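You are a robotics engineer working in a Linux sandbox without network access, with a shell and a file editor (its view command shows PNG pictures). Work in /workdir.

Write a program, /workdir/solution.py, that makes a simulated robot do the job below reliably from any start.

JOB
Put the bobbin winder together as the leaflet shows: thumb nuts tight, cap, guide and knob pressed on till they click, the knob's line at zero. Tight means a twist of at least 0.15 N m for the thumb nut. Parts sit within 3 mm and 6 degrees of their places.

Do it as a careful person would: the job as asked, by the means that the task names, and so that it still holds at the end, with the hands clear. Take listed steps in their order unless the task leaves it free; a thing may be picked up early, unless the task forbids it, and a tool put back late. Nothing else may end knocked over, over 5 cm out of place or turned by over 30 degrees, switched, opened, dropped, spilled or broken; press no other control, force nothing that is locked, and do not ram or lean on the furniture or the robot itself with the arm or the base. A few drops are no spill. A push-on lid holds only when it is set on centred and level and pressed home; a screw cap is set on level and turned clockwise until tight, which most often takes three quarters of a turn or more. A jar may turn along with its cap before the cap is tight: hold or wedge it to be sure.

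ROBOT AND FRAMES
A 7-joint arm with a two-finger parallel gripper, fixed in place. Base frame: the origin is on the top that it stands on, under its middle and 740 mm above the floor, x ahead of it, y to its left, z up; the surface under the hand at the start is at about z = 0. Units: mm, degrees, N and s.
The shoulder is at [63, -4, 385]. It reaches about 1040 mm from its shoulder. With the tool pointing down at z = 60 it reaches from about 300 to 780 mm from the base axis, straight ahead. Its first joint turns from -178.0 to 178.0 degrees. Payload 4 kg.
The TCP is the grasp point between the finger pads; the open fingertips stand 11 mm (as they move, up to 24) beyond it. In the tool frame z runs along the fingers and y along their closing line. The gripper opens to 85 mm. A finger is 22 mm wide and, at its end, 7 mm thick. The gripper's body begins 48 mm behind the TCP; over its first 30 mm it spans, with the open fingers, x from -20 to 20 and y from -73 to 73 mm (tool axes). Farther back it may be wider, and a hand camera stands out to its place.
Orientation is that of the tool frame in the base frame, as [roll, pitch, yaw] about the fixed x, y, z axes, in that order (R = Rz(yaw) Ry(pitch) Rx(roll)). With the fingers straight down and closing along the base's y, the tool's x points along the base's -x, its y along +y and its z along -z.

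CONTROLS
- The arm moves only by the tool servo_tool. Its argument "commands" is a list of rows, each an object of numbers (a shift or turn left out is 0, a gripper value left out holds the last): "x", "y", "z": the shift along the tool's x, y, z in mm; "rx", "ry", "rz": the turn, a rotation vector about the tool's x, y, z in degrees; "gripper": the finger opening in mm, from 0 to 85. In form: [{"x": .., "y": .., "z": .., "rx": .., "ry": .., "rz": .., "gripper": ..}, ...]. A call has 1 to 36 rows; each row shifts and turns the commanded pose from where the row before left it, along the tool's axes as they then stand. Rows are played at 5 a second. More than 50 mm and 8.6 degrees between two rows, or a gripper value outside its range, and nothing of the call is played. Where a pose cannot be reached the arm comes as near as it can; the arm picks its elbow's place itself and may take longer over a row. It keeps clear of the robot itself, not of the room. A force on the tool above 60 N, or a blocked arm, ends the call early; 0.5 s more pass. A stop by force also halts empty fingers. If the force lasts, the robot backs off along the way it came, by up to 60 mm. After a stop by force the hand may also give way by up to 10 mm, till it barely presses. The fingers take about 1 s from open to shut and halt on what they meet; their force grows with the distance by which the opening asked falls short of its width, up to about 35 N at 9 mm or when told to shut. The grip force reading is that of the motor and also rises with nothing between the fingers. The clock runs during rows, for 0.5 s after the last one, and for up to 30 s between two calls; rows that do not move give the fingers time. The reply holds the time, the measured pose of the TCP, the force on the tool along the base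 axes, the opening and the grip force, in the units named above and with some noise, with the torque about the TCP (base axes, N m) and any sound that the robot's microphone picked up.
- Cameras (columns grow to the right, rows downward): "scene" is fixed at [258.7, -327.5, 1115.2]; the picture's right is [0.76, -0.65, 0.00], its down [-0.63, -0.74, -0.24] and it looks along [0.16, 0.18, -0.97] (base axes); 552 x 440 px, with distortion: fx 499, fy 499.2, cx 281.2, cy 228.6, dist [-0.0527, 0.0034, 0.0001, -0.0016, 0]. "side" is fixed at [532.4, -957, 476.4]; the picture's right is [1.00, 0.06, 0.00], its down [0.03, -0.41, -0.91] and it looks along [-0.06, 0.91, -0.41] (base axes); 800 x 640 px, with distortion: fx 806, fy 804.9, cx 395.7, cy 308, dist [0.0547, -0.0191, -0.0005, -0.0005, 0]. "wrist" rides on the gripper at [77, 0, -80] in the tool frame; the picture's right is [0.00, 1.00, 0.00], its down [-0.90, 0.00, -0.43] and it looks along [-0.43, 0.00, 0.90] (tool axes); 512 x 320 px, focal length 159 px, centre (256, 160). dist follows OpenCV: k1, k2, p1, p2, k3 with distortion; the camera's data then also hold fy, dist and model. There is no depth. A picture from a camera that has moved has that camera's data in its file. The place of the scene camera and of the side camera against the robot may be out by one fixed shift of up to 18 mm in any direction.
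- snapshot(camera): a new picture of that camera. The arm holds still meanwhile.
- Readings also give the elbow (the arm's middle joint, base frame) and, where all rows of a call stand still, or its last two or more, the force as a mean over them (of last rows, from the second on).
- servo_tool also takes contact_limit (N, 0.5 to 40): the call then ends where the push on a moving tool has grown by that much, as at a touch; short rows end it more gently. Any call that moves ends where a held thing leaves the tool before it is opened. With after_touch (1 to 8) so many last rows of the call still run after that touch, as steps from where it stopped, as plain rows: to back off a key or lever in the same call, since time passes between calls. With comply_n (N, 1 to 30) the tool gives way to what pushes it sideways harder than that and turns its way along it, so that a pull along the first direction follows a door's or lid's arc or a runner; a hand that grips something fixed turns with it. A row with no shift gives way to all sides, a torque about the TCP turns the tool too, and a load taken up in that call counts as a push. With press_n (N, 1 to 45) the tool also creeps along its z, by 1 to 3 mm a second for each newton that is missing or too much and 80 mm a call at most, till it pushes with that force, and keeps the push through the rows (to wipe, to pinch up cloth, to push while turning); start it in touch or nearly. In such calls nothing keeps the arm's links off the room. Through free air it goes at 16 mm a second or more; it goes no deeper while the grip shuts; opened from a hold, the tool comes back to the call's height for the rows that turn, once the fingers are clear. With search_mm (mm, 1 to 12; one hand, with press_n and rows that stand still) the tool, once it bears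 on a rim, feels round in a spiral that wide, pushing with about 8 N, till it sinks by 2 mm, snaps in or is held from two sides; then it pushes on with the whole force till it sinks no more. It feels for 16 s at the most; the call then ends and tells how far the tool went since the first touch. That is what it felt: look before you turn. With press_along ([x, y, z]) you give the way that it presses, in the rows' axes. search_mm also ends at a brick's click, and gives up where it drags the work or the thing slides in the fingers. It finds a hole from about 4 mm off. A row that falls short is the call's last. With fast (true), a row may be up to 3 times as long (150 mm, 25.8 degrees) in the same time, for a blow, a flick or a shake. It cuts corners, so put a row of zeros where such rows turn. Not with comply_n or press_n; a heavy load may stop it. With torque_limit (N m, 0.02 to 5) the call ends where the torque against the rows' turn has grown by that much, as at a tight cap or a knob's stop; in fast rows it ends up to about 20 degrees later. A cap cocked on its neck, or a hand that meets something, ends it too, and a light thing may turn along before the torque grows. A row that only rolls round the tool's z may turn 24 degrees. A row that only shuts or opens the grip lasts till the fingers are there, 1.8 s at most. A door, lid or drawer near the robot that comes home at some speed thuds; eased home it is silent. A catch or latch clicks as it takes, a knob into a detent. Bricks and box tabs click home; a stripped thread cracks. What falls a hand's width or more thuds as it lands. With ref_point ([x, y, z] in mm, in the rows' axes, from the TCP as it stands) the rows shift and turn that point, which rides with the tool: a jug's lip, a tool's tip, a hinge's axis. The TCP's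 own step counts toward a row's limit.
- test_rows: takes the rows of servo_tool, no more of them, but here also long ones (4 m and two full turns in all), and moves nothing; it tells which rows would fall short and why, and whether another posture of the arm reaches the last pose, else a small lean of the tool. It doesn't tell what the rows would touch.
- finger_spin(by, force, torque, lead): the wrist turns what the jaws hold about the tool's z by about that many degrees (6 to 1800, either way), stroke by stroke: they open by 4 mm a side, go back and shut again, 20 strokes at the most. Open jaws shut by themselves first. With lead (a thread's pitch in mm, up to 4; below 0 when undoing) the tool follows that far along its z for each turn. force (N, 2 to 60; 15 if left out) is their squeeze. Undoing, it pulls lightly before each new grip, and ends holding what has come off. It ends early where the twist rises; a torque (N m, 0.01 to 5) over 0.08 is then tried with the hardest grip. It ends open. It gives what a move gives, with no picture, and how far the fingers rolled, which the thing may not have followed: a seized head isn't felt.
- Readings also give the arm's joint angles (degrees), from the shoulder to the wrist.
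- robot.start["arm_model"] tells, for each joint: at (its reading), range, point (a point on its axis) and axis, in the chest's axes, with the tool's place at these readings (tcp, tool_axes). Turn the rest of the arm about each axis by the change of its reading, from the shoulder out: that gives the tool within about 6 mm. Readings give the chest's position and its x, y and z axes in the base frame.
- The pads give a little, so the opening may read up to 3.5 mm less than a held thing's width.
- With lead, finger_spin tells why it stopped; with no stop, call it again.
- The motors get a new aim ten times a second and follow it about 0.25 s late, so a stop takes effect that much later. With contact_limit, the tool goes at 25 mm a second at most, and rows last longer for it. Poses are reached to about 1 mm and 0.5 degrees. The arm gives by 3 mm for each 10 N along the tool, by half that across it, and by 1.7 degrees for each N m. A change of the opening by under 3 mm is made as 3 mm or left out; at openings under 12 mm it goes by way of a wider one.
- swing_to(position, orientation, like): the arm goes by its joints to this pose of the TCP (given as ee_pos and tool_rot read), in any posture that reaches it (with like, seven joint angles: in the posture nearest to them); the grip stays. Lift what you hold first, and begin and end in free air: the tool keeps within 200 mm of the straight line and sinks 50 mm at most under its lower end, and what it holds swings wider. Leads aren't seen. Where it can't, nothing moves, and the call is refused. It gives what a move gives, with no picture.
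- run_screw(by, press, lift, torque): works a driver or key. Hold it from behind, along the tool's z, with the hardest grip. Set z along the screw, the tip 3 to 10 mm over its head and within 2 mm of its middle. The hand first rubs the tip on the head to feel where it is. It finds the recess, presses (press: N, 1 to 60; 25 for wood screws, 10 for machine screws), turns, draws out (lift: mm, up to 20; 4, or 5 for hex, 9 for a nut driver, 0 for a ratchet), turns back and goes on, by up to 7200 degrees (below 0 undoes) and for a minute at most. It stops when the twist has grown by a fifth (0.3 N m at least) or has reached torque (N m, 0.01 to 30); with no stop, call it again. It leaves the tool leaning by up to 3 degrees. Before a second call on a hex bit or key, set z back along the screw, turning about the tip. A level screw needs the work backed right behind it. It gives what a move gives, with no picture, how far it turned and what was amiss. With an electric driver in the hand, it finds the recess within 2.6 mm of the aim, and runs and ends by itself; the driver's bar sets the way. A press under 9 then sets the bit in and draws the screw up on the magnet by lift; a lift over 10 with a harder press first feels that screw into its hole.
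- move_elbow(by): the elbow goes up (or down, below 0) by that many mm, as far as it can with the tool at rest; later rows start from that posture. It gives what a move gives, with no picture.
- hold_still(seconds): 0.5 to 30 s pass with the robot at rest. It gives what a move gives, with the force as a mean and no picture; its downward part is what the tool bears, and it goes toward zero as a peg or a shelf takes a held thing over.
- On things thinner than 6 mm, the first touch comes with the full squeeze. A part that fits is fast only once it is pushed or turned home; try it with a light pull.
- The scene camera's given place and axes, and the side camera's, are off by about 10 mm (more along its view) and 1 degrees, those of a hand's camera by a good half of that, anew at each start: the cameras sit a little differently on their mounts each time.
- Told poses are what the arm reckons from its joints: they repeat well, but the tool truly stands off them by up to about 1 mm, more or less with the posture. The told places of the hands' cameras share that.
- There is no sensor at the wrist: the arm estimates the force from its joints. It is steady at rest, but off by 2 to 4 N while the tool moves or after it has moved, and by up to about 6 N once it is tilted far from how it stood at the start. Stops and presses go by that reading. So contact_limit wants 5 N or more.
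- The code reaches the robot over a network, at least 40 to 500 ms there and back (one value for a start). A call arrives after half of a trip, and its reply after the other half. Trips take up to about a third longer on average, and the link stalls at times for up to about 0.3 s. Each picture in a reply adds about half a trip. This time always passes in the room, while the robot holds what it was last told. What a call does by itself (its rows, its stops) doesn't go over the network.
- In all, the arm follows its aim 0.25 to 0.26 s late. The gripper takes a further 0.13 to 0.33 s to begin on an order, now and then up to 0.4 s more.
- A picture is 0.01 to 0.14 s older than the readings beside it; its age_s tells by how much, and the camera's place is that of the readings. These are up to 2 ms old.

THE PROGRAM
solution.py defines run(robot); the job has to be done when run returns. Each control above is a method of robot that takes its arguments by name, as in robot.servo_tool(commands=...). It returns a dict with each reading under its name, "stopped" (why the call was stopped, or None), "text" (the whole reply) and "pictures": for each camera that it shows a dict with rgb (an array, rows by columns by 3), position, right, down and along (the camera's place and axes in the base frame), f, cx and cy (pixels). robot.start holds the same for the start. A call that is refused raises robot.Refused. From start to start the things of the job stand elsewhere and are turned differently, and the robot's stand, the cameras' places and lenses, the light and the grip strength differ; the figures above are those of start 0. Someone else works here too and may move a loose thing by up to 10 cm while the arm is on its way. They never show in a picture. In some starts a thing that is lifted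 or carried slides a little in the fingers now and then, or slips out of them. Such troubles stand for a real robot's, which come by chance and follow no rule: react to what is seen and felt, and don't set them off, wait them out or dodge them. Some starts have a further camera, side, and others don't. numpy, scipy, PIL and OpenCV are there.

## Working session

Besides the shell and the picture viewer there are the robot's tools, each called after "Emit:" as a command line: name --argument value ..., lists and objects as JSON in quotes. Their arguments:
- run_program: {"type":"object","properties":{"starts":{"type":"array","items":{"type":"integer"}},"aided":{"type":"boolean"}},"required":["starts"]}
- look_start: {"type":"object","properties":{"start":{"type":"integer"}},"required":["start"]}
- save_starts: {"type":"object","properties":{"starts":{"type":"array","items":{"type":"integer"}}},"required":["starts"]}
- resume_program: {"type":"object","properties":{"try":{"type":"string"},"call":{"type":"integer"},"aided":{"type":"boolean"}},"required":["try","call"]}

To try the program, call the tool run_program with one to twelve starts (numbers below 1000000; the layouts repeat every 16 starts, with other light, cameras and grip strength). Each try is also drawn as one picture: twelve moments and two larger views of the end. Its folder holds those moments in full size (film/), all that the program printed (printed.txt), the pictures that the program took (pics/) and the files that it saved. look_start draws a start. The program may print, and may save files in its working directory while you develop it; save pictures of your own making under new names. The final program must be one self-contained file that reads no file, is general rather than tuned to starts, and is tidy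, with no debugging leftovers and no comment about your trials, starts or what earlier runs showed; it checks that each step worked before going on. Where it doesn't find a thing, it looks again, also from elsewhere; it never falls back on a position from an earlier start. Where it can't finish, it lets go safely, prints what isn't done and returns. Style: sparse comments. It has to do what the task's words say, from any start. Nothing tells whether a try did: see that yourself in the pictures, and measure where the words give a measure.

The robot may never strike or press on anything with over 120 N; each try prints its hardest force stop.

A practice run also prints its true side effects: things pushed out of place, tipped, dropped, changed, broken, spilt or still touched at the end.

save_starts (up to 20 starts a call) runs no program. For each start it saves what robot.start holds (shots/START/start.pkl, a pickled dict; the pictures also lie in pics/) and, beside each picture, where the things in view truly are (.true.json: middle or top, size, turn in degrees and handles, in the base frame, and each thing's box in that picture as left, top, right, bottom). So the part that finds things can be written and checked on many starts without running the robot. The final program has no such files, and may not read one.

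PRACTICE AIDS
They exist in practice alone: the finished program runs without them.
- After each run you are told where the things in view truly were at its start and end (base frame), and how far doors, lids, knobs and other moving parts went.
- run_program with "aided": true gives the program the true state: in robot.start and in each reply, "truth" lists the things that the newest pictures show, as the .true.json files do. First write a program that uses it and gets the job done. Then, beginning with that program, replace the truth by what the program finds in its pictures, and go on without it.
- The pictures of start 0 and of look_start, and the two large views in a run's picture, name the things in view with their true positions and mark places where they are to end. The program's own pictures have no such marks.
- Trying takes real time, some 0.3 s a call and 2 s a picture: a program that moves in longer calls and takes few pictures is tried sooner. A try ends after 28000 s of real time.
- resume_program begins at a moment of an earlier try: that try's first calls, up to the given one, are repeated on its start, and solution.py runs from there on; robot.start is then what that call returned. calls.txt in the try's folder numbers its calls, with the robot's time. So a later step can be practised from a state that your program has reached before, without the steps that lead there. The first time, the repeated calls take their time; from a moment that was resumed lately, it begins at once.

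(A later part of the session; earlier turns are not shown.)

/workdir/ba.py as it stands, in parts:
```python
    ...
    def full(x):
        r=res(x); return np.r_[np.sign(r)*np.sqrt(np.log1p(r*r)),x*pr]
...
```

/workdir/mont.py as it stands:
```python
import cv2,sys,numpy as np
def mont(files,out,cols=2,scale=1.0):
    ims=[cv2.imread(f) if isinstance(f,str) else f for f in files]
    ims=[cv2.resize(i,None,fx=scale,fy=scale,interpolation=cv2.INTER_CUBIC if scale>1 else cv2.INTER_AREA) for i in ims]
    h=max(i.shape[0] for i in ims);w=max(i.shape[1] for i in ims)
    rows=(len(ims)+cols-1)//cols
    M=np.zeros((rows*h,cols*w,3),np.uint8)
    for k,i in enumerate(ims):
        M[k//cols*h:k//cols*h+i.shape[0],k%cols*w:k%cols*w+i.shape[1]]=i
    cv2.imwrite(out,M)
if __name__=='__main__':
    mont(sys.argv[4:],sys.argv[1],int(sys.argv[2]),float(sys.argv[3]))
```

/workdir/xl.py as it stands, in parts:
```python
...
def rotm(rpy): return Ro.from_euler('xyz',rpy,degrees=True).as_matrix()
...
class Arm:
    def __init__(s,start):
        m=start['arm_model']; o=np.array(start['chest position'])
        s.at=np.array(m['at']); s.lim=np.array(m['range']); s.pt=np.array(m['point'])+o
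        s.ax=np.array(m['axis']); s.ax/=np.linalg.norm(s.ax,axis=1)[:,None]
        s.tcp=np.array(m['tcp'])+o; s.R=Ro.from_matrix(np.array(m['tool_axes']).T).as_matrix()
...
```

View /workdir/v/scene.png

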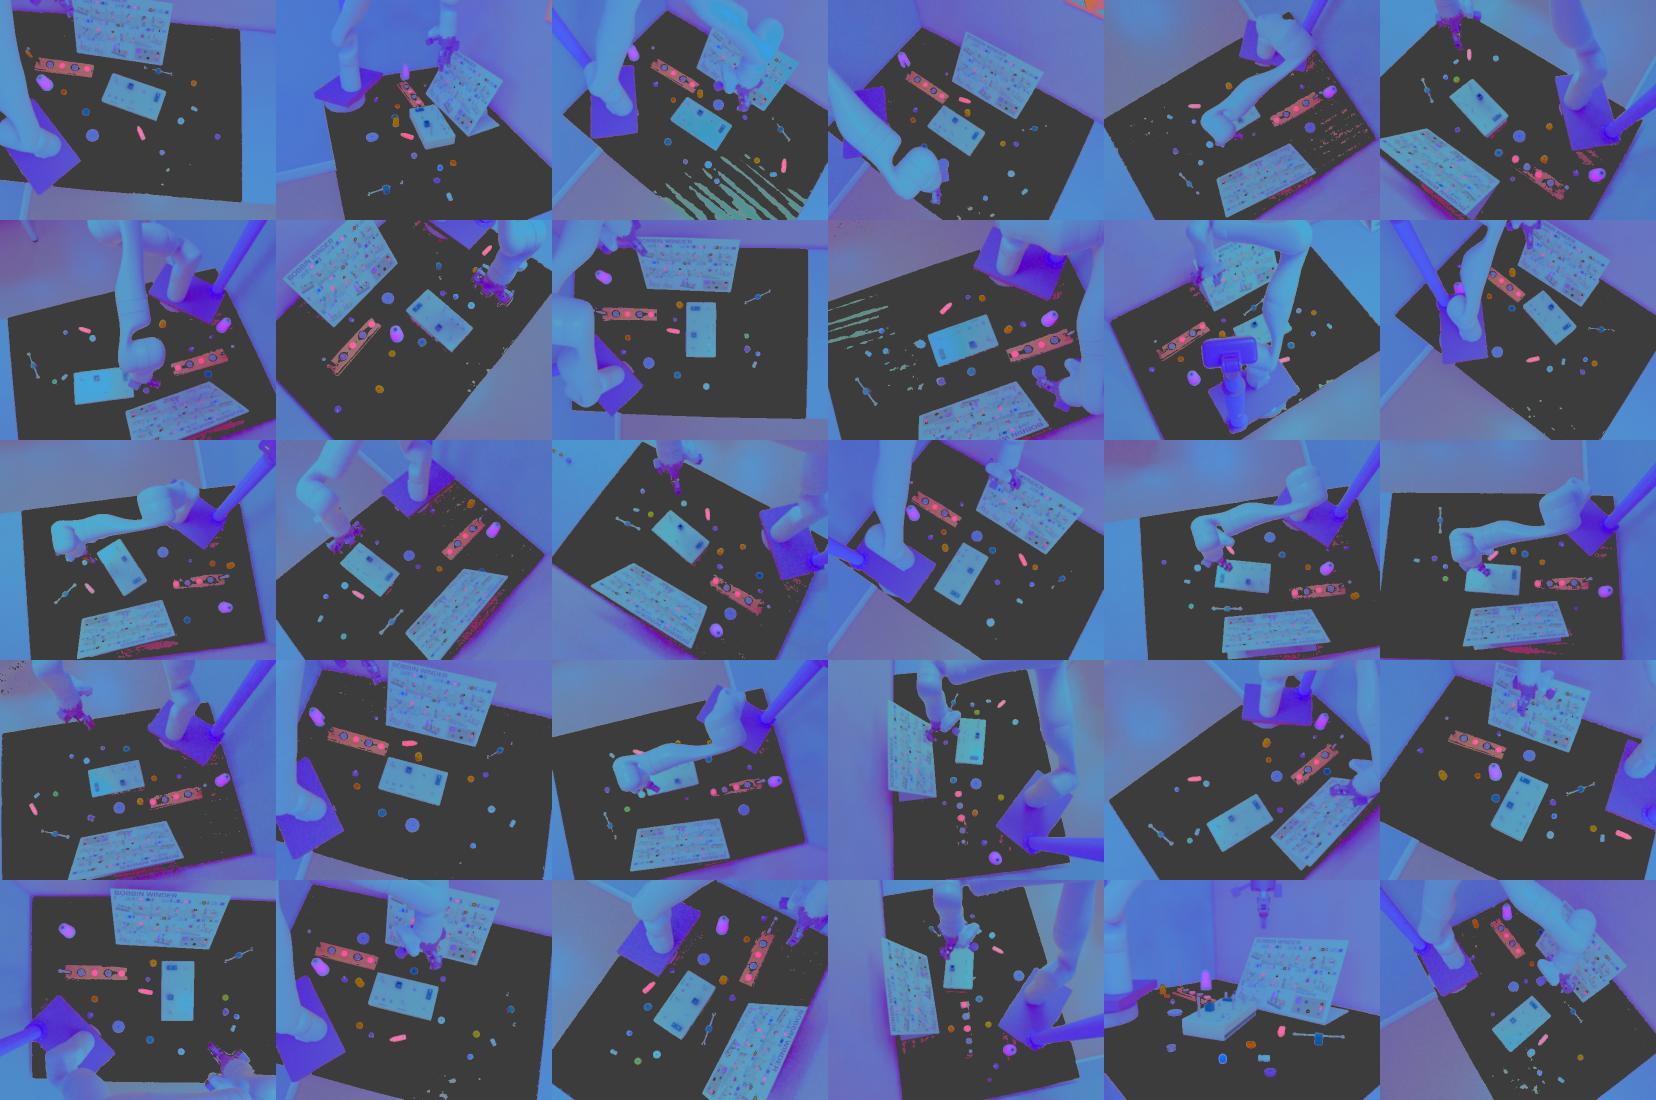

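View /workdir/v/wrist.png

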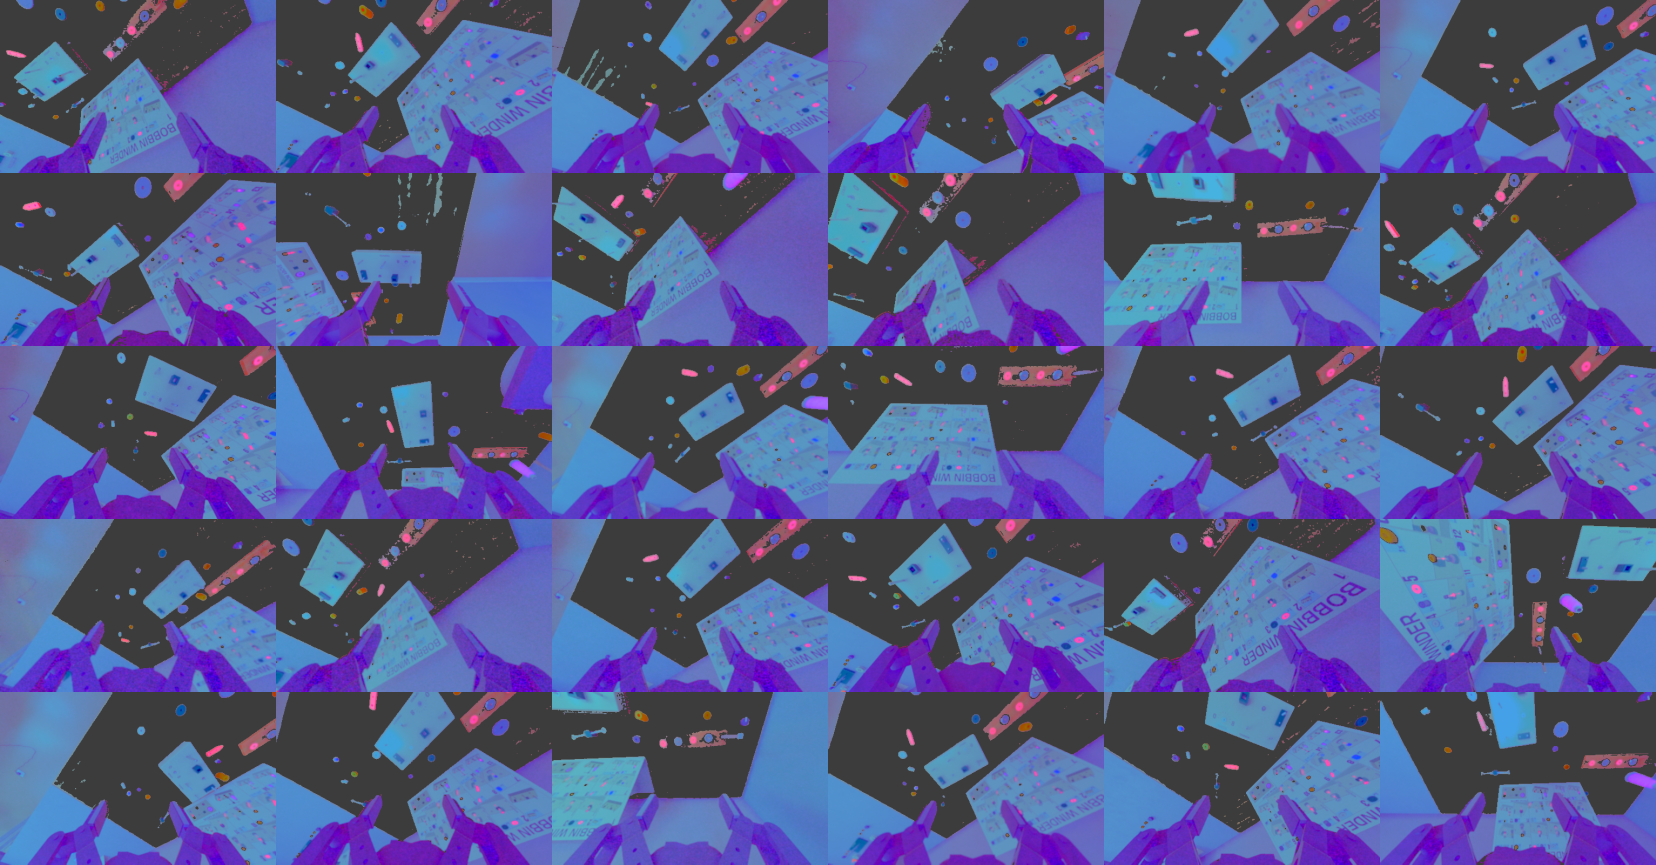

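```bash
mkdir -p /workdir/src; cd /workdir; cat > src/a_base.py <<'E'
"""Assembles the bobbin winder in the order of its leaflet.

Parts are found by fitting their outlines to the hand camera's pictures. Lengths are in mm, angles
in degrees, and poses are 4 x 4 matrices in the base frame unless their name says otherwise.
"""
import itertools

import cv2
import numpy as np
from scipy.optimize import least_squares, linear_sum_assignment
from scipy.spatial.transform import Rotation

UP = np.array([0.0, 0.0, 1.0])
inv = np.linalg.inv
norm = np.linalg.norm


class Trouble(Exception):
    """A step did not work out."""


def turn(vector):
    return Rotation.from_rotvec(np.radians(vector)).as_matrix()


def turn_of(matrix):
    return Rotation.from_matrix(matrix[:3, :3]).as_rotvec(degrees=True)


def frame(position=(0, 0, 0), rotation=None, yaw=0.0):
    pose = np.eye(4)
    pose[:3, :3] = turn([0, 0, yaw]) if rotation is None else rotation
    pose[:3, 3] = position
    return pose


def shifted(pose, by):
    return frame(pose[:3, 3] + by, pose[:3, :3])


def nudged(pose, step):
    return frame(pose[:3, 3] + step[:3], turn(step[3:]) @ pose[:3, :3])


def apply(pose, points):
    return np.asarray(points, float) @ pose[:3, :3].T + pose[:3, 3]


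def heading(vector):
    return np.degrees(np.arctan2(vector[1], vector[0]))


def wrap(angle):
    return (angle + 180) % 360 - 180


def lean_of(pose):
    return np.degrees(np.arccos(np.clip(pose[2, 2], -1, 1)))


def pointing_down(yaw, tilt=0.0):
    """Tool axes with the camera toward yaw, leaning about the closing line; tilt > 0 lifts it."""
    return turn([0, 0, yaw]) @ np.diag([1.0, -1.0, -1.0]) @ turn([0, tilt, 0])
E
cat > src/b_shapes.py <<'E'
# ---------------------------------------------------------------- shapes

class Piece:
    """A convex solid between two level rings. edges: 'all', 'outline', 'top outline' or 'none'."""

    def __init__(self, low, high, smooth, edges):
        self.low, self.high, self.smooth, self.edges = low, high, smooth, edges
        sides = np.cross(np.roll(low + high, -1, 0) - low - high, high - low)
        self.normals = np.vstack([sides / norm(sides, axis=1)[:, None], -UP, UP])
        self.offsets = (self.normals * np.vstack([low, low[0], high[0]])).sum(1)
        self.middle = (low + high).mean(0) / 2
        self.radius = norm(np.vstack([low, high]) - self.middle, axis=1).max()

    def segments(self, eye):
        """The edges that show from eye, as starts, ends and whether they lie on the outline."""
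        front = self.normals @ eye > self.offsets
        side, before = front[:-2], np.roll(front[:-2], 1)
        groups = [(self.high, np.roll(self.high, -1, 0), side, front[-1], self.edges == 'all'),
                  (self.low, self.high, side, before, self.edges == 'all' and not self.smooth),
                  (self.low, np.roll(self.low, -1, 0), side, front[-2], self.edges == 'all')]
        for start, end, a, b, creases in groups[:{'none': 0, 'top outline': 1}.get(self.edges, 3)]:
            keep = (a | b) if creases else (a ^ b)
            yield start[keep], end[keep], (a ^ b)[keep]


def circle(radius, z, at=(0, 0), sides=32):
    angles = np.arange(sides) * 2 * np.pi / sides
    return np.c_[at[0] + radius * np.cos(angles), at[1] + radius * np.sin(angles), np.full(sides, z)]


def rectangle(x0, x1, y0, y1, z):
    return np.array([[x0, y0, z], [x1, y0, z], [x1, y1, z], [x0, y1, z]], float)


def lathe(*profile, at=(0, 0), edges='all'):
    return [Piece(circle(r0, z0, at), circle(r1, z1, at), True, edges)
            for (r0, z0), (r1, z1) in zip(profile, profile[1:]) if z1 > z0]


def box(x0, x1, y0, y1, z0, z1, edges='all'):
    return [Piece(rectangle(x0, x1, y0, y1, z0), rectangle(x0, x1, y0, y1, z1), False, edges)]


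def along(starts, ends, spacing):
    """Evenly spread points on segments, with the segment that each lies on."""
    lengths = norm(ends - starts, axis=1)
    total = np.cumsum(lengths)
    marks = np.arange(spacing / 2, total[-1], spacing) if len(total) else np.zeros(0)
    index = np.searchsorted(total, marks)
    share = 1 - (total[index] - marks) / lengths[index]
    return starts[index] + share[:, None] * (ends - starts)[index], index


class Shape:
    """Convex pieces, and closed lines such as the rims of holes on their faces."""

    def __init__(self, pieces, marks=(), spacing=4.0):
        self.pieces, self.marks, self.spacing = pieces, list(marks), spacing
        self.corners = np.vstack([ring for p in pieces for ring in (p.low, p.high)])
        self.middle = (self.corners.min(0) + self.corners.max(0)) / 2
        self.radius = norm(self.corners - self.middle, axis=1).max()
        self._skin = None

    def contour(self, eye, spacing):
        groups = [g for piece in self.pieces for g in piece.segments(eye)]
        groups += [(m, np.roll(m, -1, 0), np.zeros(len(m), bool)) for m in self.marks]
        starts, ends, outline = (np.concatenate(column) for column in zip(*groups))
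        points, index = along(starts, ends, spacing)
        tangents = (ends - starts)[index]
        return points, tangents / norm(tangents, axis=1)[:, None], outline[index]

    def hides(self, eye, points, shrink):
        """Which points the shape hides from eye."""
        hidden = np.zeros(len(points), bool)
        rays = points - eye
        lengths = norm(rays, axis=1)
        for piece in self.pieces:
            miss = norm(np.cross(rays, piece.middle - eye), axis=1) / lengths
            near = np.nonzero((miss < piece.radius - min(shrink, 0)) & ~hidden)[0]
            rate = rays[near] @ piece.normals.T
            cut = (piece.offsets - shrink - piece.normals @ eye) / np.where(rate == 0, 1e-9, rate)
            enter = np.where(rate < 0, cut, 0).max(1)
            hidden[near] = enter < np.minimum(np.where(rate >= 0, cut, 1).min(1), 1)
        return hidden

    def skin(self):
        """Points spread over the surface, for checks of clearance."""
        if self._skin is None:
            points = []
            for p in self.pieces:
                centre = p.high.mean(0)
                rings = [p.low + (p.high - p.low) * s for s in self._steps(norm(p.high[0] - p.low[0]))]
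                rings += [p.high + (centre - p.high) * s for s in self._steps(norm(p.high[0] - centre))[1:-1]]
                points += [along(r, np.roll(r, -1, 0), self.spacing)[0] for r in rings]
                points += [] if p.smooth else [p.low, p.high]
            self._skin = np.vstack(points)
        return self._skin

    def _steps(self, length):
        return np.linspace(0, 1, int(length / self.spacing) + 2)


def fingertip(gap):
    """How far the fingertips stand beyond the TCP at this opening."""
    return np.sqrt(57.1 ** 2 - (gap / 2 - 4.9) ** 2) - 32.2


def hand_boxes(gap):
    """Fingers first, then linkage, body and cameras, as x0, x1, y0, y1, z0, z1 in the tool frame."""
    tip, y, wide = fingertip(gap), gap / 2, 58 + 0.18 * gap
    side = [(-11, 11, y, y + 7, tip - 38, tip), (-9, 9, y + 6, y + 14, tip - 44, tip - 6),
            (-14, 14, y + 1, y + 27, tip - 58, tip - 39),
            (-19, 19, min(y - 2, 10), max(y + 29, wide - 9), -66, tip - 52)]
    boxes = [b for x0, x1, y0, y1, z0, z1 in side
             for b in ((x0, x1, y0, y1, z0, z1), (x0, x1, -y1, -y0, z0, z1))]
    return np.array(boxes + [(-20, 20, -22, 22, -70, -48), (-21, 21, -wide, wide, -98, -62),
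                             (-38, 38, -40, 40, -200, -88), (-57, -36, -22, 22, -124, -77),
                             (36, 99, -14, 14, -122, -79), (30, 85, -48, 48, -168, -130)], float)
E
cat > src/d_vision.py <<'E'
# ---------------------------------------------------------------- pictures

def camera_pose(picture):
    axes = np.stack([picture['right'], picture['down'], picture['along']], 1)
    return frame(picture['position'], Rotation.from_matrix(axes).as_matrix())


def sample(image, pixels, border=cv2.BORDER_REPLICATE):
    flat = pixels.reshape(-1, 2).astype(np.float32)
    width = 1024
    grid = np.resize(flat, (len(flat) // width + 1, width, 2))
    values = cv2.remap(image, grid, None, cv2.INTER_LINEAR, borderMode=border)
    return values.reshape(-1, *image.shape[2:])[:len(flat)].reshape(pixels.shape[:-1] + image.shape[2:])


class View:
    """A picture with its camera, and what of the robot stands in front of it."""

    def __init__(self, picture, mount=np.eye(4), tool=None, gap=85.0):
        self.told = camera_pose(picture)
        self.pose = self.told @ mount
        self.tool, self.gap = tool, gap
        self.focal = np.array([picture['f'], picture.get('fy', picture['f'])])
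        self.centre = np.array([picture['cx'], picture['cy']]) - 0.5
        self.radial = np.asarray(picture.get('dist', [0, 0]), float)[:2]
        self.rgb = np.asarray(picture['rgb'])[..., :3].astype(np.float32)
        self.size = np.array(self.rgb.shape[1::-1])
        self.smooth = cv2.GaussianBlur(self.rgb, (0, 0), 0.5)
        self.blockers = []
        if tool is not None:
            self.blockers = [(Shape([p for b in hand_boxes(gap)[:10] for p in box(*b)]), tool)]

    @property
    def eye(self):
        return self.pose[:3, 3]

    def project(self, points):
        local = (points - self.eye) @ self.pose[:3, :3]
        flat = local[..., :2] / np.maximum(local[..., 2:], 1.0)
        if self.radial.any():
            r2 = np.minimum((flat ** 2).sum(-1, keepdims=True), 1.0)
            flat = flat * (1 + self.radial[0] * r2 + self.radial[1] * r2 ** 2)
        return flat * self.focal + self.centre

    def on_level(self, pixels, z):
        """Where the rays through these pixels meet the level z."""
        flat = (np.asarray(pixels, float) - self.centre) / self.focal
        r2 = (flat ** 2).sum(-1, keepdims=True)
        flat = flat / (1 + self.radial[0] * r2 + self.radial[1] * r2 ** 2)
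        rays = np.concatenate([flat, np.ones_like(r2)], -1) @ self.pose[:3, :3].T
        return self.eye + rays * (z - self.eye[2]) / np.minimum(rays[..., 2:], -1e-3)

    def grain(self, point):
        """The size of a pixel at this point."""
        return max((point - self.eye) @ self.pose[:3, 2], 1.0) / self.focal[0]

    def shows(self, points, others=(), border=3):
        pixels = self.project(points)
        seen = ((pixels > border) & (pixels < self.size - 1 - border)).all(-1)
        for shape, pose in self.blockers + list(others):
            back, index = inv(pose), np.nonzero(seen)[0]
            seen[index] = ~shape.hides(apply(back, self.eye), apply(back, points[index]), -1.5)
        return seen


class Outline:
    """The visible edges of a shape in one view."""

    def __init__(self, view, shape, pose, others=(), step=1.5):
        self.view = view
        eye = apply(inv(pose), view.eye)
        points, tangents, outer = shape.contour(eye, step * view.grain(apply(pose, shape.middle)))
        clear = ~shape.hides(eye, points, 0.12)
        points, tangents, outer = points[clear], tangents[clear], outer[clear]
        seen = view.shows(apply(pose, points), others)
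        self.share = seen.mean() if len(seen) else 0.0
        self.points, self.outer = points[seen], outer[seen]
        run = self.pixels(pose, tangents[seen] * 0.1) - self.pixels(pose)
        self.normals = run[:, ::-1] * [1, -1] / np.maximum(norm(run, axis=1), 1e-9)[:, None]

    def pixels(self, pose, offset=0.0):
        return self.view.project(apply(pose, self.points + offset))

    def contrast(self, pixels, normals, half):
        a, b = (sample(self.view.smooth, pixels + s * normals) for s in (half, -half))
        return norm(a - b, axis=-1) / (2 * half) / (norm(a + b, axis=-1) / 2 + 40)

    def strength(self, poses, half=0.9):
        """For each pose, how well edges in the picture back each point up, summed."""
        points = np.einsum('kij,nj->kni', poses[:, :3, :3], self.points) + poses[:, None, :3, 3]
        value = self.contrast(self.view.project(points), self.normals, half)
        return (value / (value + 0.06)).sum(1)

    def find(self, pose, reach):
        """The nearest strong edge across each point: its pixel and a weight, 0 where there is none."""
        offsets = np.arange(-reach - 0.5, reach + 0.51, 0.25)
        base = self.pixels(pose)
        normals = self.normals[:, None]
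        value = self.contrast(base[:, None] + offsets[:, None] * normals, normals, 0.6)
        middle = value[:, 2:-2]
        peaks = (middle >= value[:, 1:-3]) & (middle >= value[:, 3:-1]) & (middle > 0.025)
        liked = peaks * middle * np.exp(-(offsets[2:-2] / reach) ** 2)
        rows, best = np.arange(len(base)), liked.argmax(1) + 2
        left, top, right = (value[rows, best + k] for k in (-2, 0, 2))
        fine = np.clip(0.25 * (right - left) / np.maximum(2 * top - left - right, 1e-6), -0.3, 0.3)
        weight = (liked.max(1) > 0) * top / (top + 0.06)
        return base + (offsets[best] + fine)[:, None] * self.normals, weight

    def misses(self, pose, targets):
        return ((self.pixels(pose) - targets) * self.normals).sum(1)


def outlines(views, shape, pose, others=(), step=1.5):
    found = [Outline(view, shape, pose, others, step) for view in views]
    return [outline for outline in found if len(outline.points) >= 4]


def best_shift(views, shape, pose, shifts, others=(), step=2.5):
    """The shift that lays the shape's edges best on those of the pictures, and its score."""
    lines = outlines(views, shape, pose, others, step)
    if not lines:
        return pose, 0.0
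    poses = np.repeat(pose[None], len(shifts), 0)
    poses[:, :3, 3] += shifts
    score = sum(line.strength(poses) for line in lines) / sum(len(line.points) for line in lines)
    return poses[score.argmax()], score.max()


def level_grid(reach, step):
    ticks = np.arange(-(reach // step), reach // step + 1) * step
    return np.array([(x, y, 0) for x in ticks for y in ticks if np.hypot(x, y) <= reach + 1e-6])


def refine(views, shape, pose, slack, others=(), reaches=(2.5, 1.5, 1, 1), axes=np.eye(3), step=1.5):
    """Fits the pose to the pictures' edges; slack is the leeway of its six freedoms along axes.

    Returns the pose and the share of the edges that were found where they should be.
    """
    basis = np.kron(np.eye(2), axes) * np.asarray(slack, float)
    start, state, quality, lines = pose, np.zeros(6), 0.0, []
    for number, reach in enumerate(reaches):
        if number < 2:
            lines = outlines(views, shape, pose, others, step)
        if not lines:
            break
        targets, weights = zip(*(line.find(pose, reach) for line in lines))
        weight = np.concatenate(weights)

        def misses(values):
            moved = nudged(start, basis @ values)
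            return np.concatenate([line.misses(moved, t) for line, t in zip(lines, targets)])

        miss = misses(state)
        slope = np.stack([(misses(state + d) - miss) / 0.01 if s else 0 * miss
                          for d, s in zip(np.eye(6) * 0.01, slack)], 1)
        change = np.zeros(6)
        for _ in range(4):
            w = 2 * weight / (1 + ((miss + slope @ change) / (0.35 * reach)) ** 2)
            change = -np.linalg.solve(slope.T @ (w[:, None] * slope) + np.eye(6), slope.T @ (w * miss) + state)
        state = state + change
        pose = nudged(start, basis @ state)
        quality = np.mean(np.minimum(weight / 0.5, 1) * np.exp(-((miss + slope @ change) / 0.7) ** 2))
    return pose, quality
E
cat > dev.py <<'E'
import glob,pickle
import numpy as np, cv2
np.set_printoptions(precision=2,suppress=True,linewidth=200)
def source(): return '\n\n'.join(open(f).read() for f in sorted(glob.glob('/workdir/src/*.py')))
exec(compile(source(),'lib','exec'))
from mont import mont
def draw(view,items,scale=3,crop=None,others=()):
    im=cv2.resize(view.rgb[...,::-1].astype(np.uint8),None,fx=scale,fy=scale,interpolation=cv2.INTER_CUBIC)
    for shape,pose in items:
        o=Outline(view,shape,pose,others,1.5)
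        if not len(o.points): continue
        t,w=o.find(pose,1); m=abs(o.misses(pose,t))
        for u,ww,mm in zip((o.pixels(pose)+.5)*scale-.5,w,m):
            cv2.circle(im,(int(u[0]*16),int(u[1]*16)),12,(0,255,0) if ww>0 and mm<.6 else (0,0,255),-1,cv2.LINE_AA,4)
    if crop is not None:
        u=view.project(np.array(crop[0],float)); h=crop[1]
        im=cv2.getRectSubPix(im,(2*h*scale,2*h*scale),tuple(float(a) for a in (np.round(u)*scale)))
    return im
def fit_dims(make,p0,data,sig=None,reaches=(3,2,1.5,1,1,1),verbose=True):
    """make(params, k)-> (shape,pose) for data item k=(view,others)"""
    names=list(p0); x=np.array([p0[n] for n in names],float); x0=x.copy()
    for reach in reaches:
        A=[];B=[];Wt=[]
        for k,(v,oth) in enumerate(data):
            sh,pose=make(dict(zip(names,x)),k); o=Outline(v,sh,pose,oth,1.5)
            if len(o.points)<4: continue
            t,w=o.find(pose,reach); r=o.misses(pose,t); eye=apply(inv(pose),v.eye)
            def segs(s): return [(p.low,p.high) for p in s.pieces],s.marks
            # express each point by its nearest model segment
            def allsegs(s):
                a=[];b=[]
                for p in s.pieces:
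                    a+=[p.high,p.low,p.low]; b+=[np.roll(p.high,-1,0),p.high,np.roll(p.low,-1,0)]
                for m in s.marks: a.append(m); b.append(np.roll(m,-1,0))
                return np.vstack(a),np.vstack(b)
            a,b=allsegs(sh); d=b-a; s=np.clip(((o.points[:,None]-a)*d).sum(-1)/np.maximum((d*d).sum(-1),1e-9),0,1)
            i=norm(a+s[...,None]*d-o.points[:,None],axis=-1).argmin(1); s=s[np.arange(len(i)),i][:,None]
            J=[]
            for j in range(len(x)):
                y=x.copy(); y[j]+=.05; s2,p2=make(dict(zip(names,y)),k); a,b=allsegs(s2)
                J.append((((v.project(apply(p2,a[i]*(1-s)+b[i]*s))-t)*o.normals).sum(1)-r)/.05)
            A.append(np.array(J).T);B.append(r);Wt.append(w)
        A=np.vstack(A);B=np.concatenate(B);Wt=np.concatenate(Wt); dx=np.zeros(len(x))
        for _ in range(5):
            w=Wt/(1+((B+A@dx)/(.3*reach))**2); H=A.T@(w[:,None]*A)+np.eye(len(x))*.05
            dx=-np.linalg.solve(H,A.T@(w*B)+.05*(x-x0))
        x+=dx
    sd=np.sqrt(np.diag(inv(H)))*.3
    if verbose: print(' '.join(f'{n}={a:.2f}({s:.2f})' for n,a,s in zip(names,x,sd)),'| q %.2f med %.2f'%(np.mean((Wt>0)&(abs(B)<.6)),np.median(abs(B[Wt>0]))))
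    return dict(zip(names,x))
E
cat > t1.py <<'E'
from dev import *
from xl import rotm
x,Q,V=pickle.load(open('ba0.pkl','rb'))
S=[d for d in pickle.load(open('runs/006_start0/close.pkl','rb')) if d['tag'] in('H','Hc')]; S=S[:12]+S[19:]
views=[]
for d,q in zip(S,Q):
    v=View(d['pictures']['wrist'],tool=frame(d['ee_pos'],rotm(d['tool_rot']))); v.pose=frame(q[0],q[1]); views.append(v)
def pin(x,y,r,z0,z1): return lathe((r,z0),(r,z1-r*.6),(r*.55,z1),at=(x,y),edges='outline')
def make(p,k):
    g=type('P',(),p); T=g.top
    P=box(-g.L,g.L,-g.W,g.W,0,g.e,'top outline')+box(g.sx-g.s,g.sx+g.s,g.sy-g.s,g.sy+g.s,T,g.sz)+box(g.b0,g.b1,g.b2,g.b3,T,g.bz)
    P+=pin(g.cx,g.cy,g.cr,T,g.cz)+pin(g.tx,g.ty,g.r,T,g.tz)+pin(g.px,g.py,g.r,T,g.pz)+pin(g.vx,g.vy,g.r,g.bz,g.vz)+pin(g.wx,g.wy,g.wr,g.bz,g.wz)
    P+=pin(g.gx,g.gy,g.r,T,g.gz)+pin(g.kx,g.ky,g.r,T,g.kz)+lathe((g.R,T),(g.R,g.Rz),at=(g.gx,g.gy),edges='outline')+lathe((g.R,T),(g.R,g.Rz),at=(g.kx,g.ky),edges='outline')
    return Shape(P,[rectangle(g.sx-g.h,g.sx+g.h,g.sy-g.h,g.sy+g.h,g.sz)]),frame([g.X,g.Y,0],yaw=g.yaw)
p=dict(X=469,Y=-42,yaw=-60,L=129,W=69.2,e=52,top=53,sx=-27.5,sy=32.5,s=12,sz=75,h=7,b0=91,b1=109,b2=5,b3=48,bz=63,cx=-92,cy=32,cr=4,cz=116,tx=8,ty=-38,tz=106,r=3,px=95,py=-38,pz=84,vx=100,vy=38,vz=85,wx=100,wy=13,wr=2,wz=70,gx=38,gy=32,gz=66,kx=-72,ky=-38,kz=66,R=6.5,Rz=54)
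p=fit_dims(make,p,[(v,()) for v in views],reaches=(2.5,2,1.5,1,1))
mont([draw(views[i],[make(p,0)],3)[150:750,350:1200] for i in (0,2,12,16)],'v/a.png',2,1)
E
time python3 t1.py
```

```text
X=468.69(0.01) Y=-42.47(0.01) yaw=-59.75(0.01) L=129.49(0.02) W=69.53(0.01) e=51.76(0.02) top=54.23(0.03) sx=-27.25(0.02) sy=32.13(0.02) s=11.84(0.01) sz=77.12(0.03) h=6.18(0.02) b0=90.30(0.02) b1=109.48(0.03) b2=4.51(0.03) b3=47.47(0.03) bz=63.21(0.03) cx=-92.21(0.02) cy=32.09(0.02) cr=3.85(0.01) cz=116.12(0.04) tx=7.77(0.02) ty=-35.86(0.02) tz=104.04(0.06) r=2.67(0.01) px=93.83(0.02) py=-37.93(0.02) pz=84.26(0.07) vx=100.12(0.03) vy=35.96(0.03) vz=86.13(0.07) wx=100.14(0.05) wy=12.05(0.05) wr=1.39(0.03) wz=69.64(0.14) gx=37.93(0.03) gy=32.06(0.03) gz=65.62(0.08) kx=-72.22(0.03) ky=-37.92(0.03) kz=65.56(0.08) R=6.27(0.02) Rz=55.10(0.09) | q 0.89 med 0.19
real	0m25.207s
user	0m22.961s
sys	0m1.688s
```

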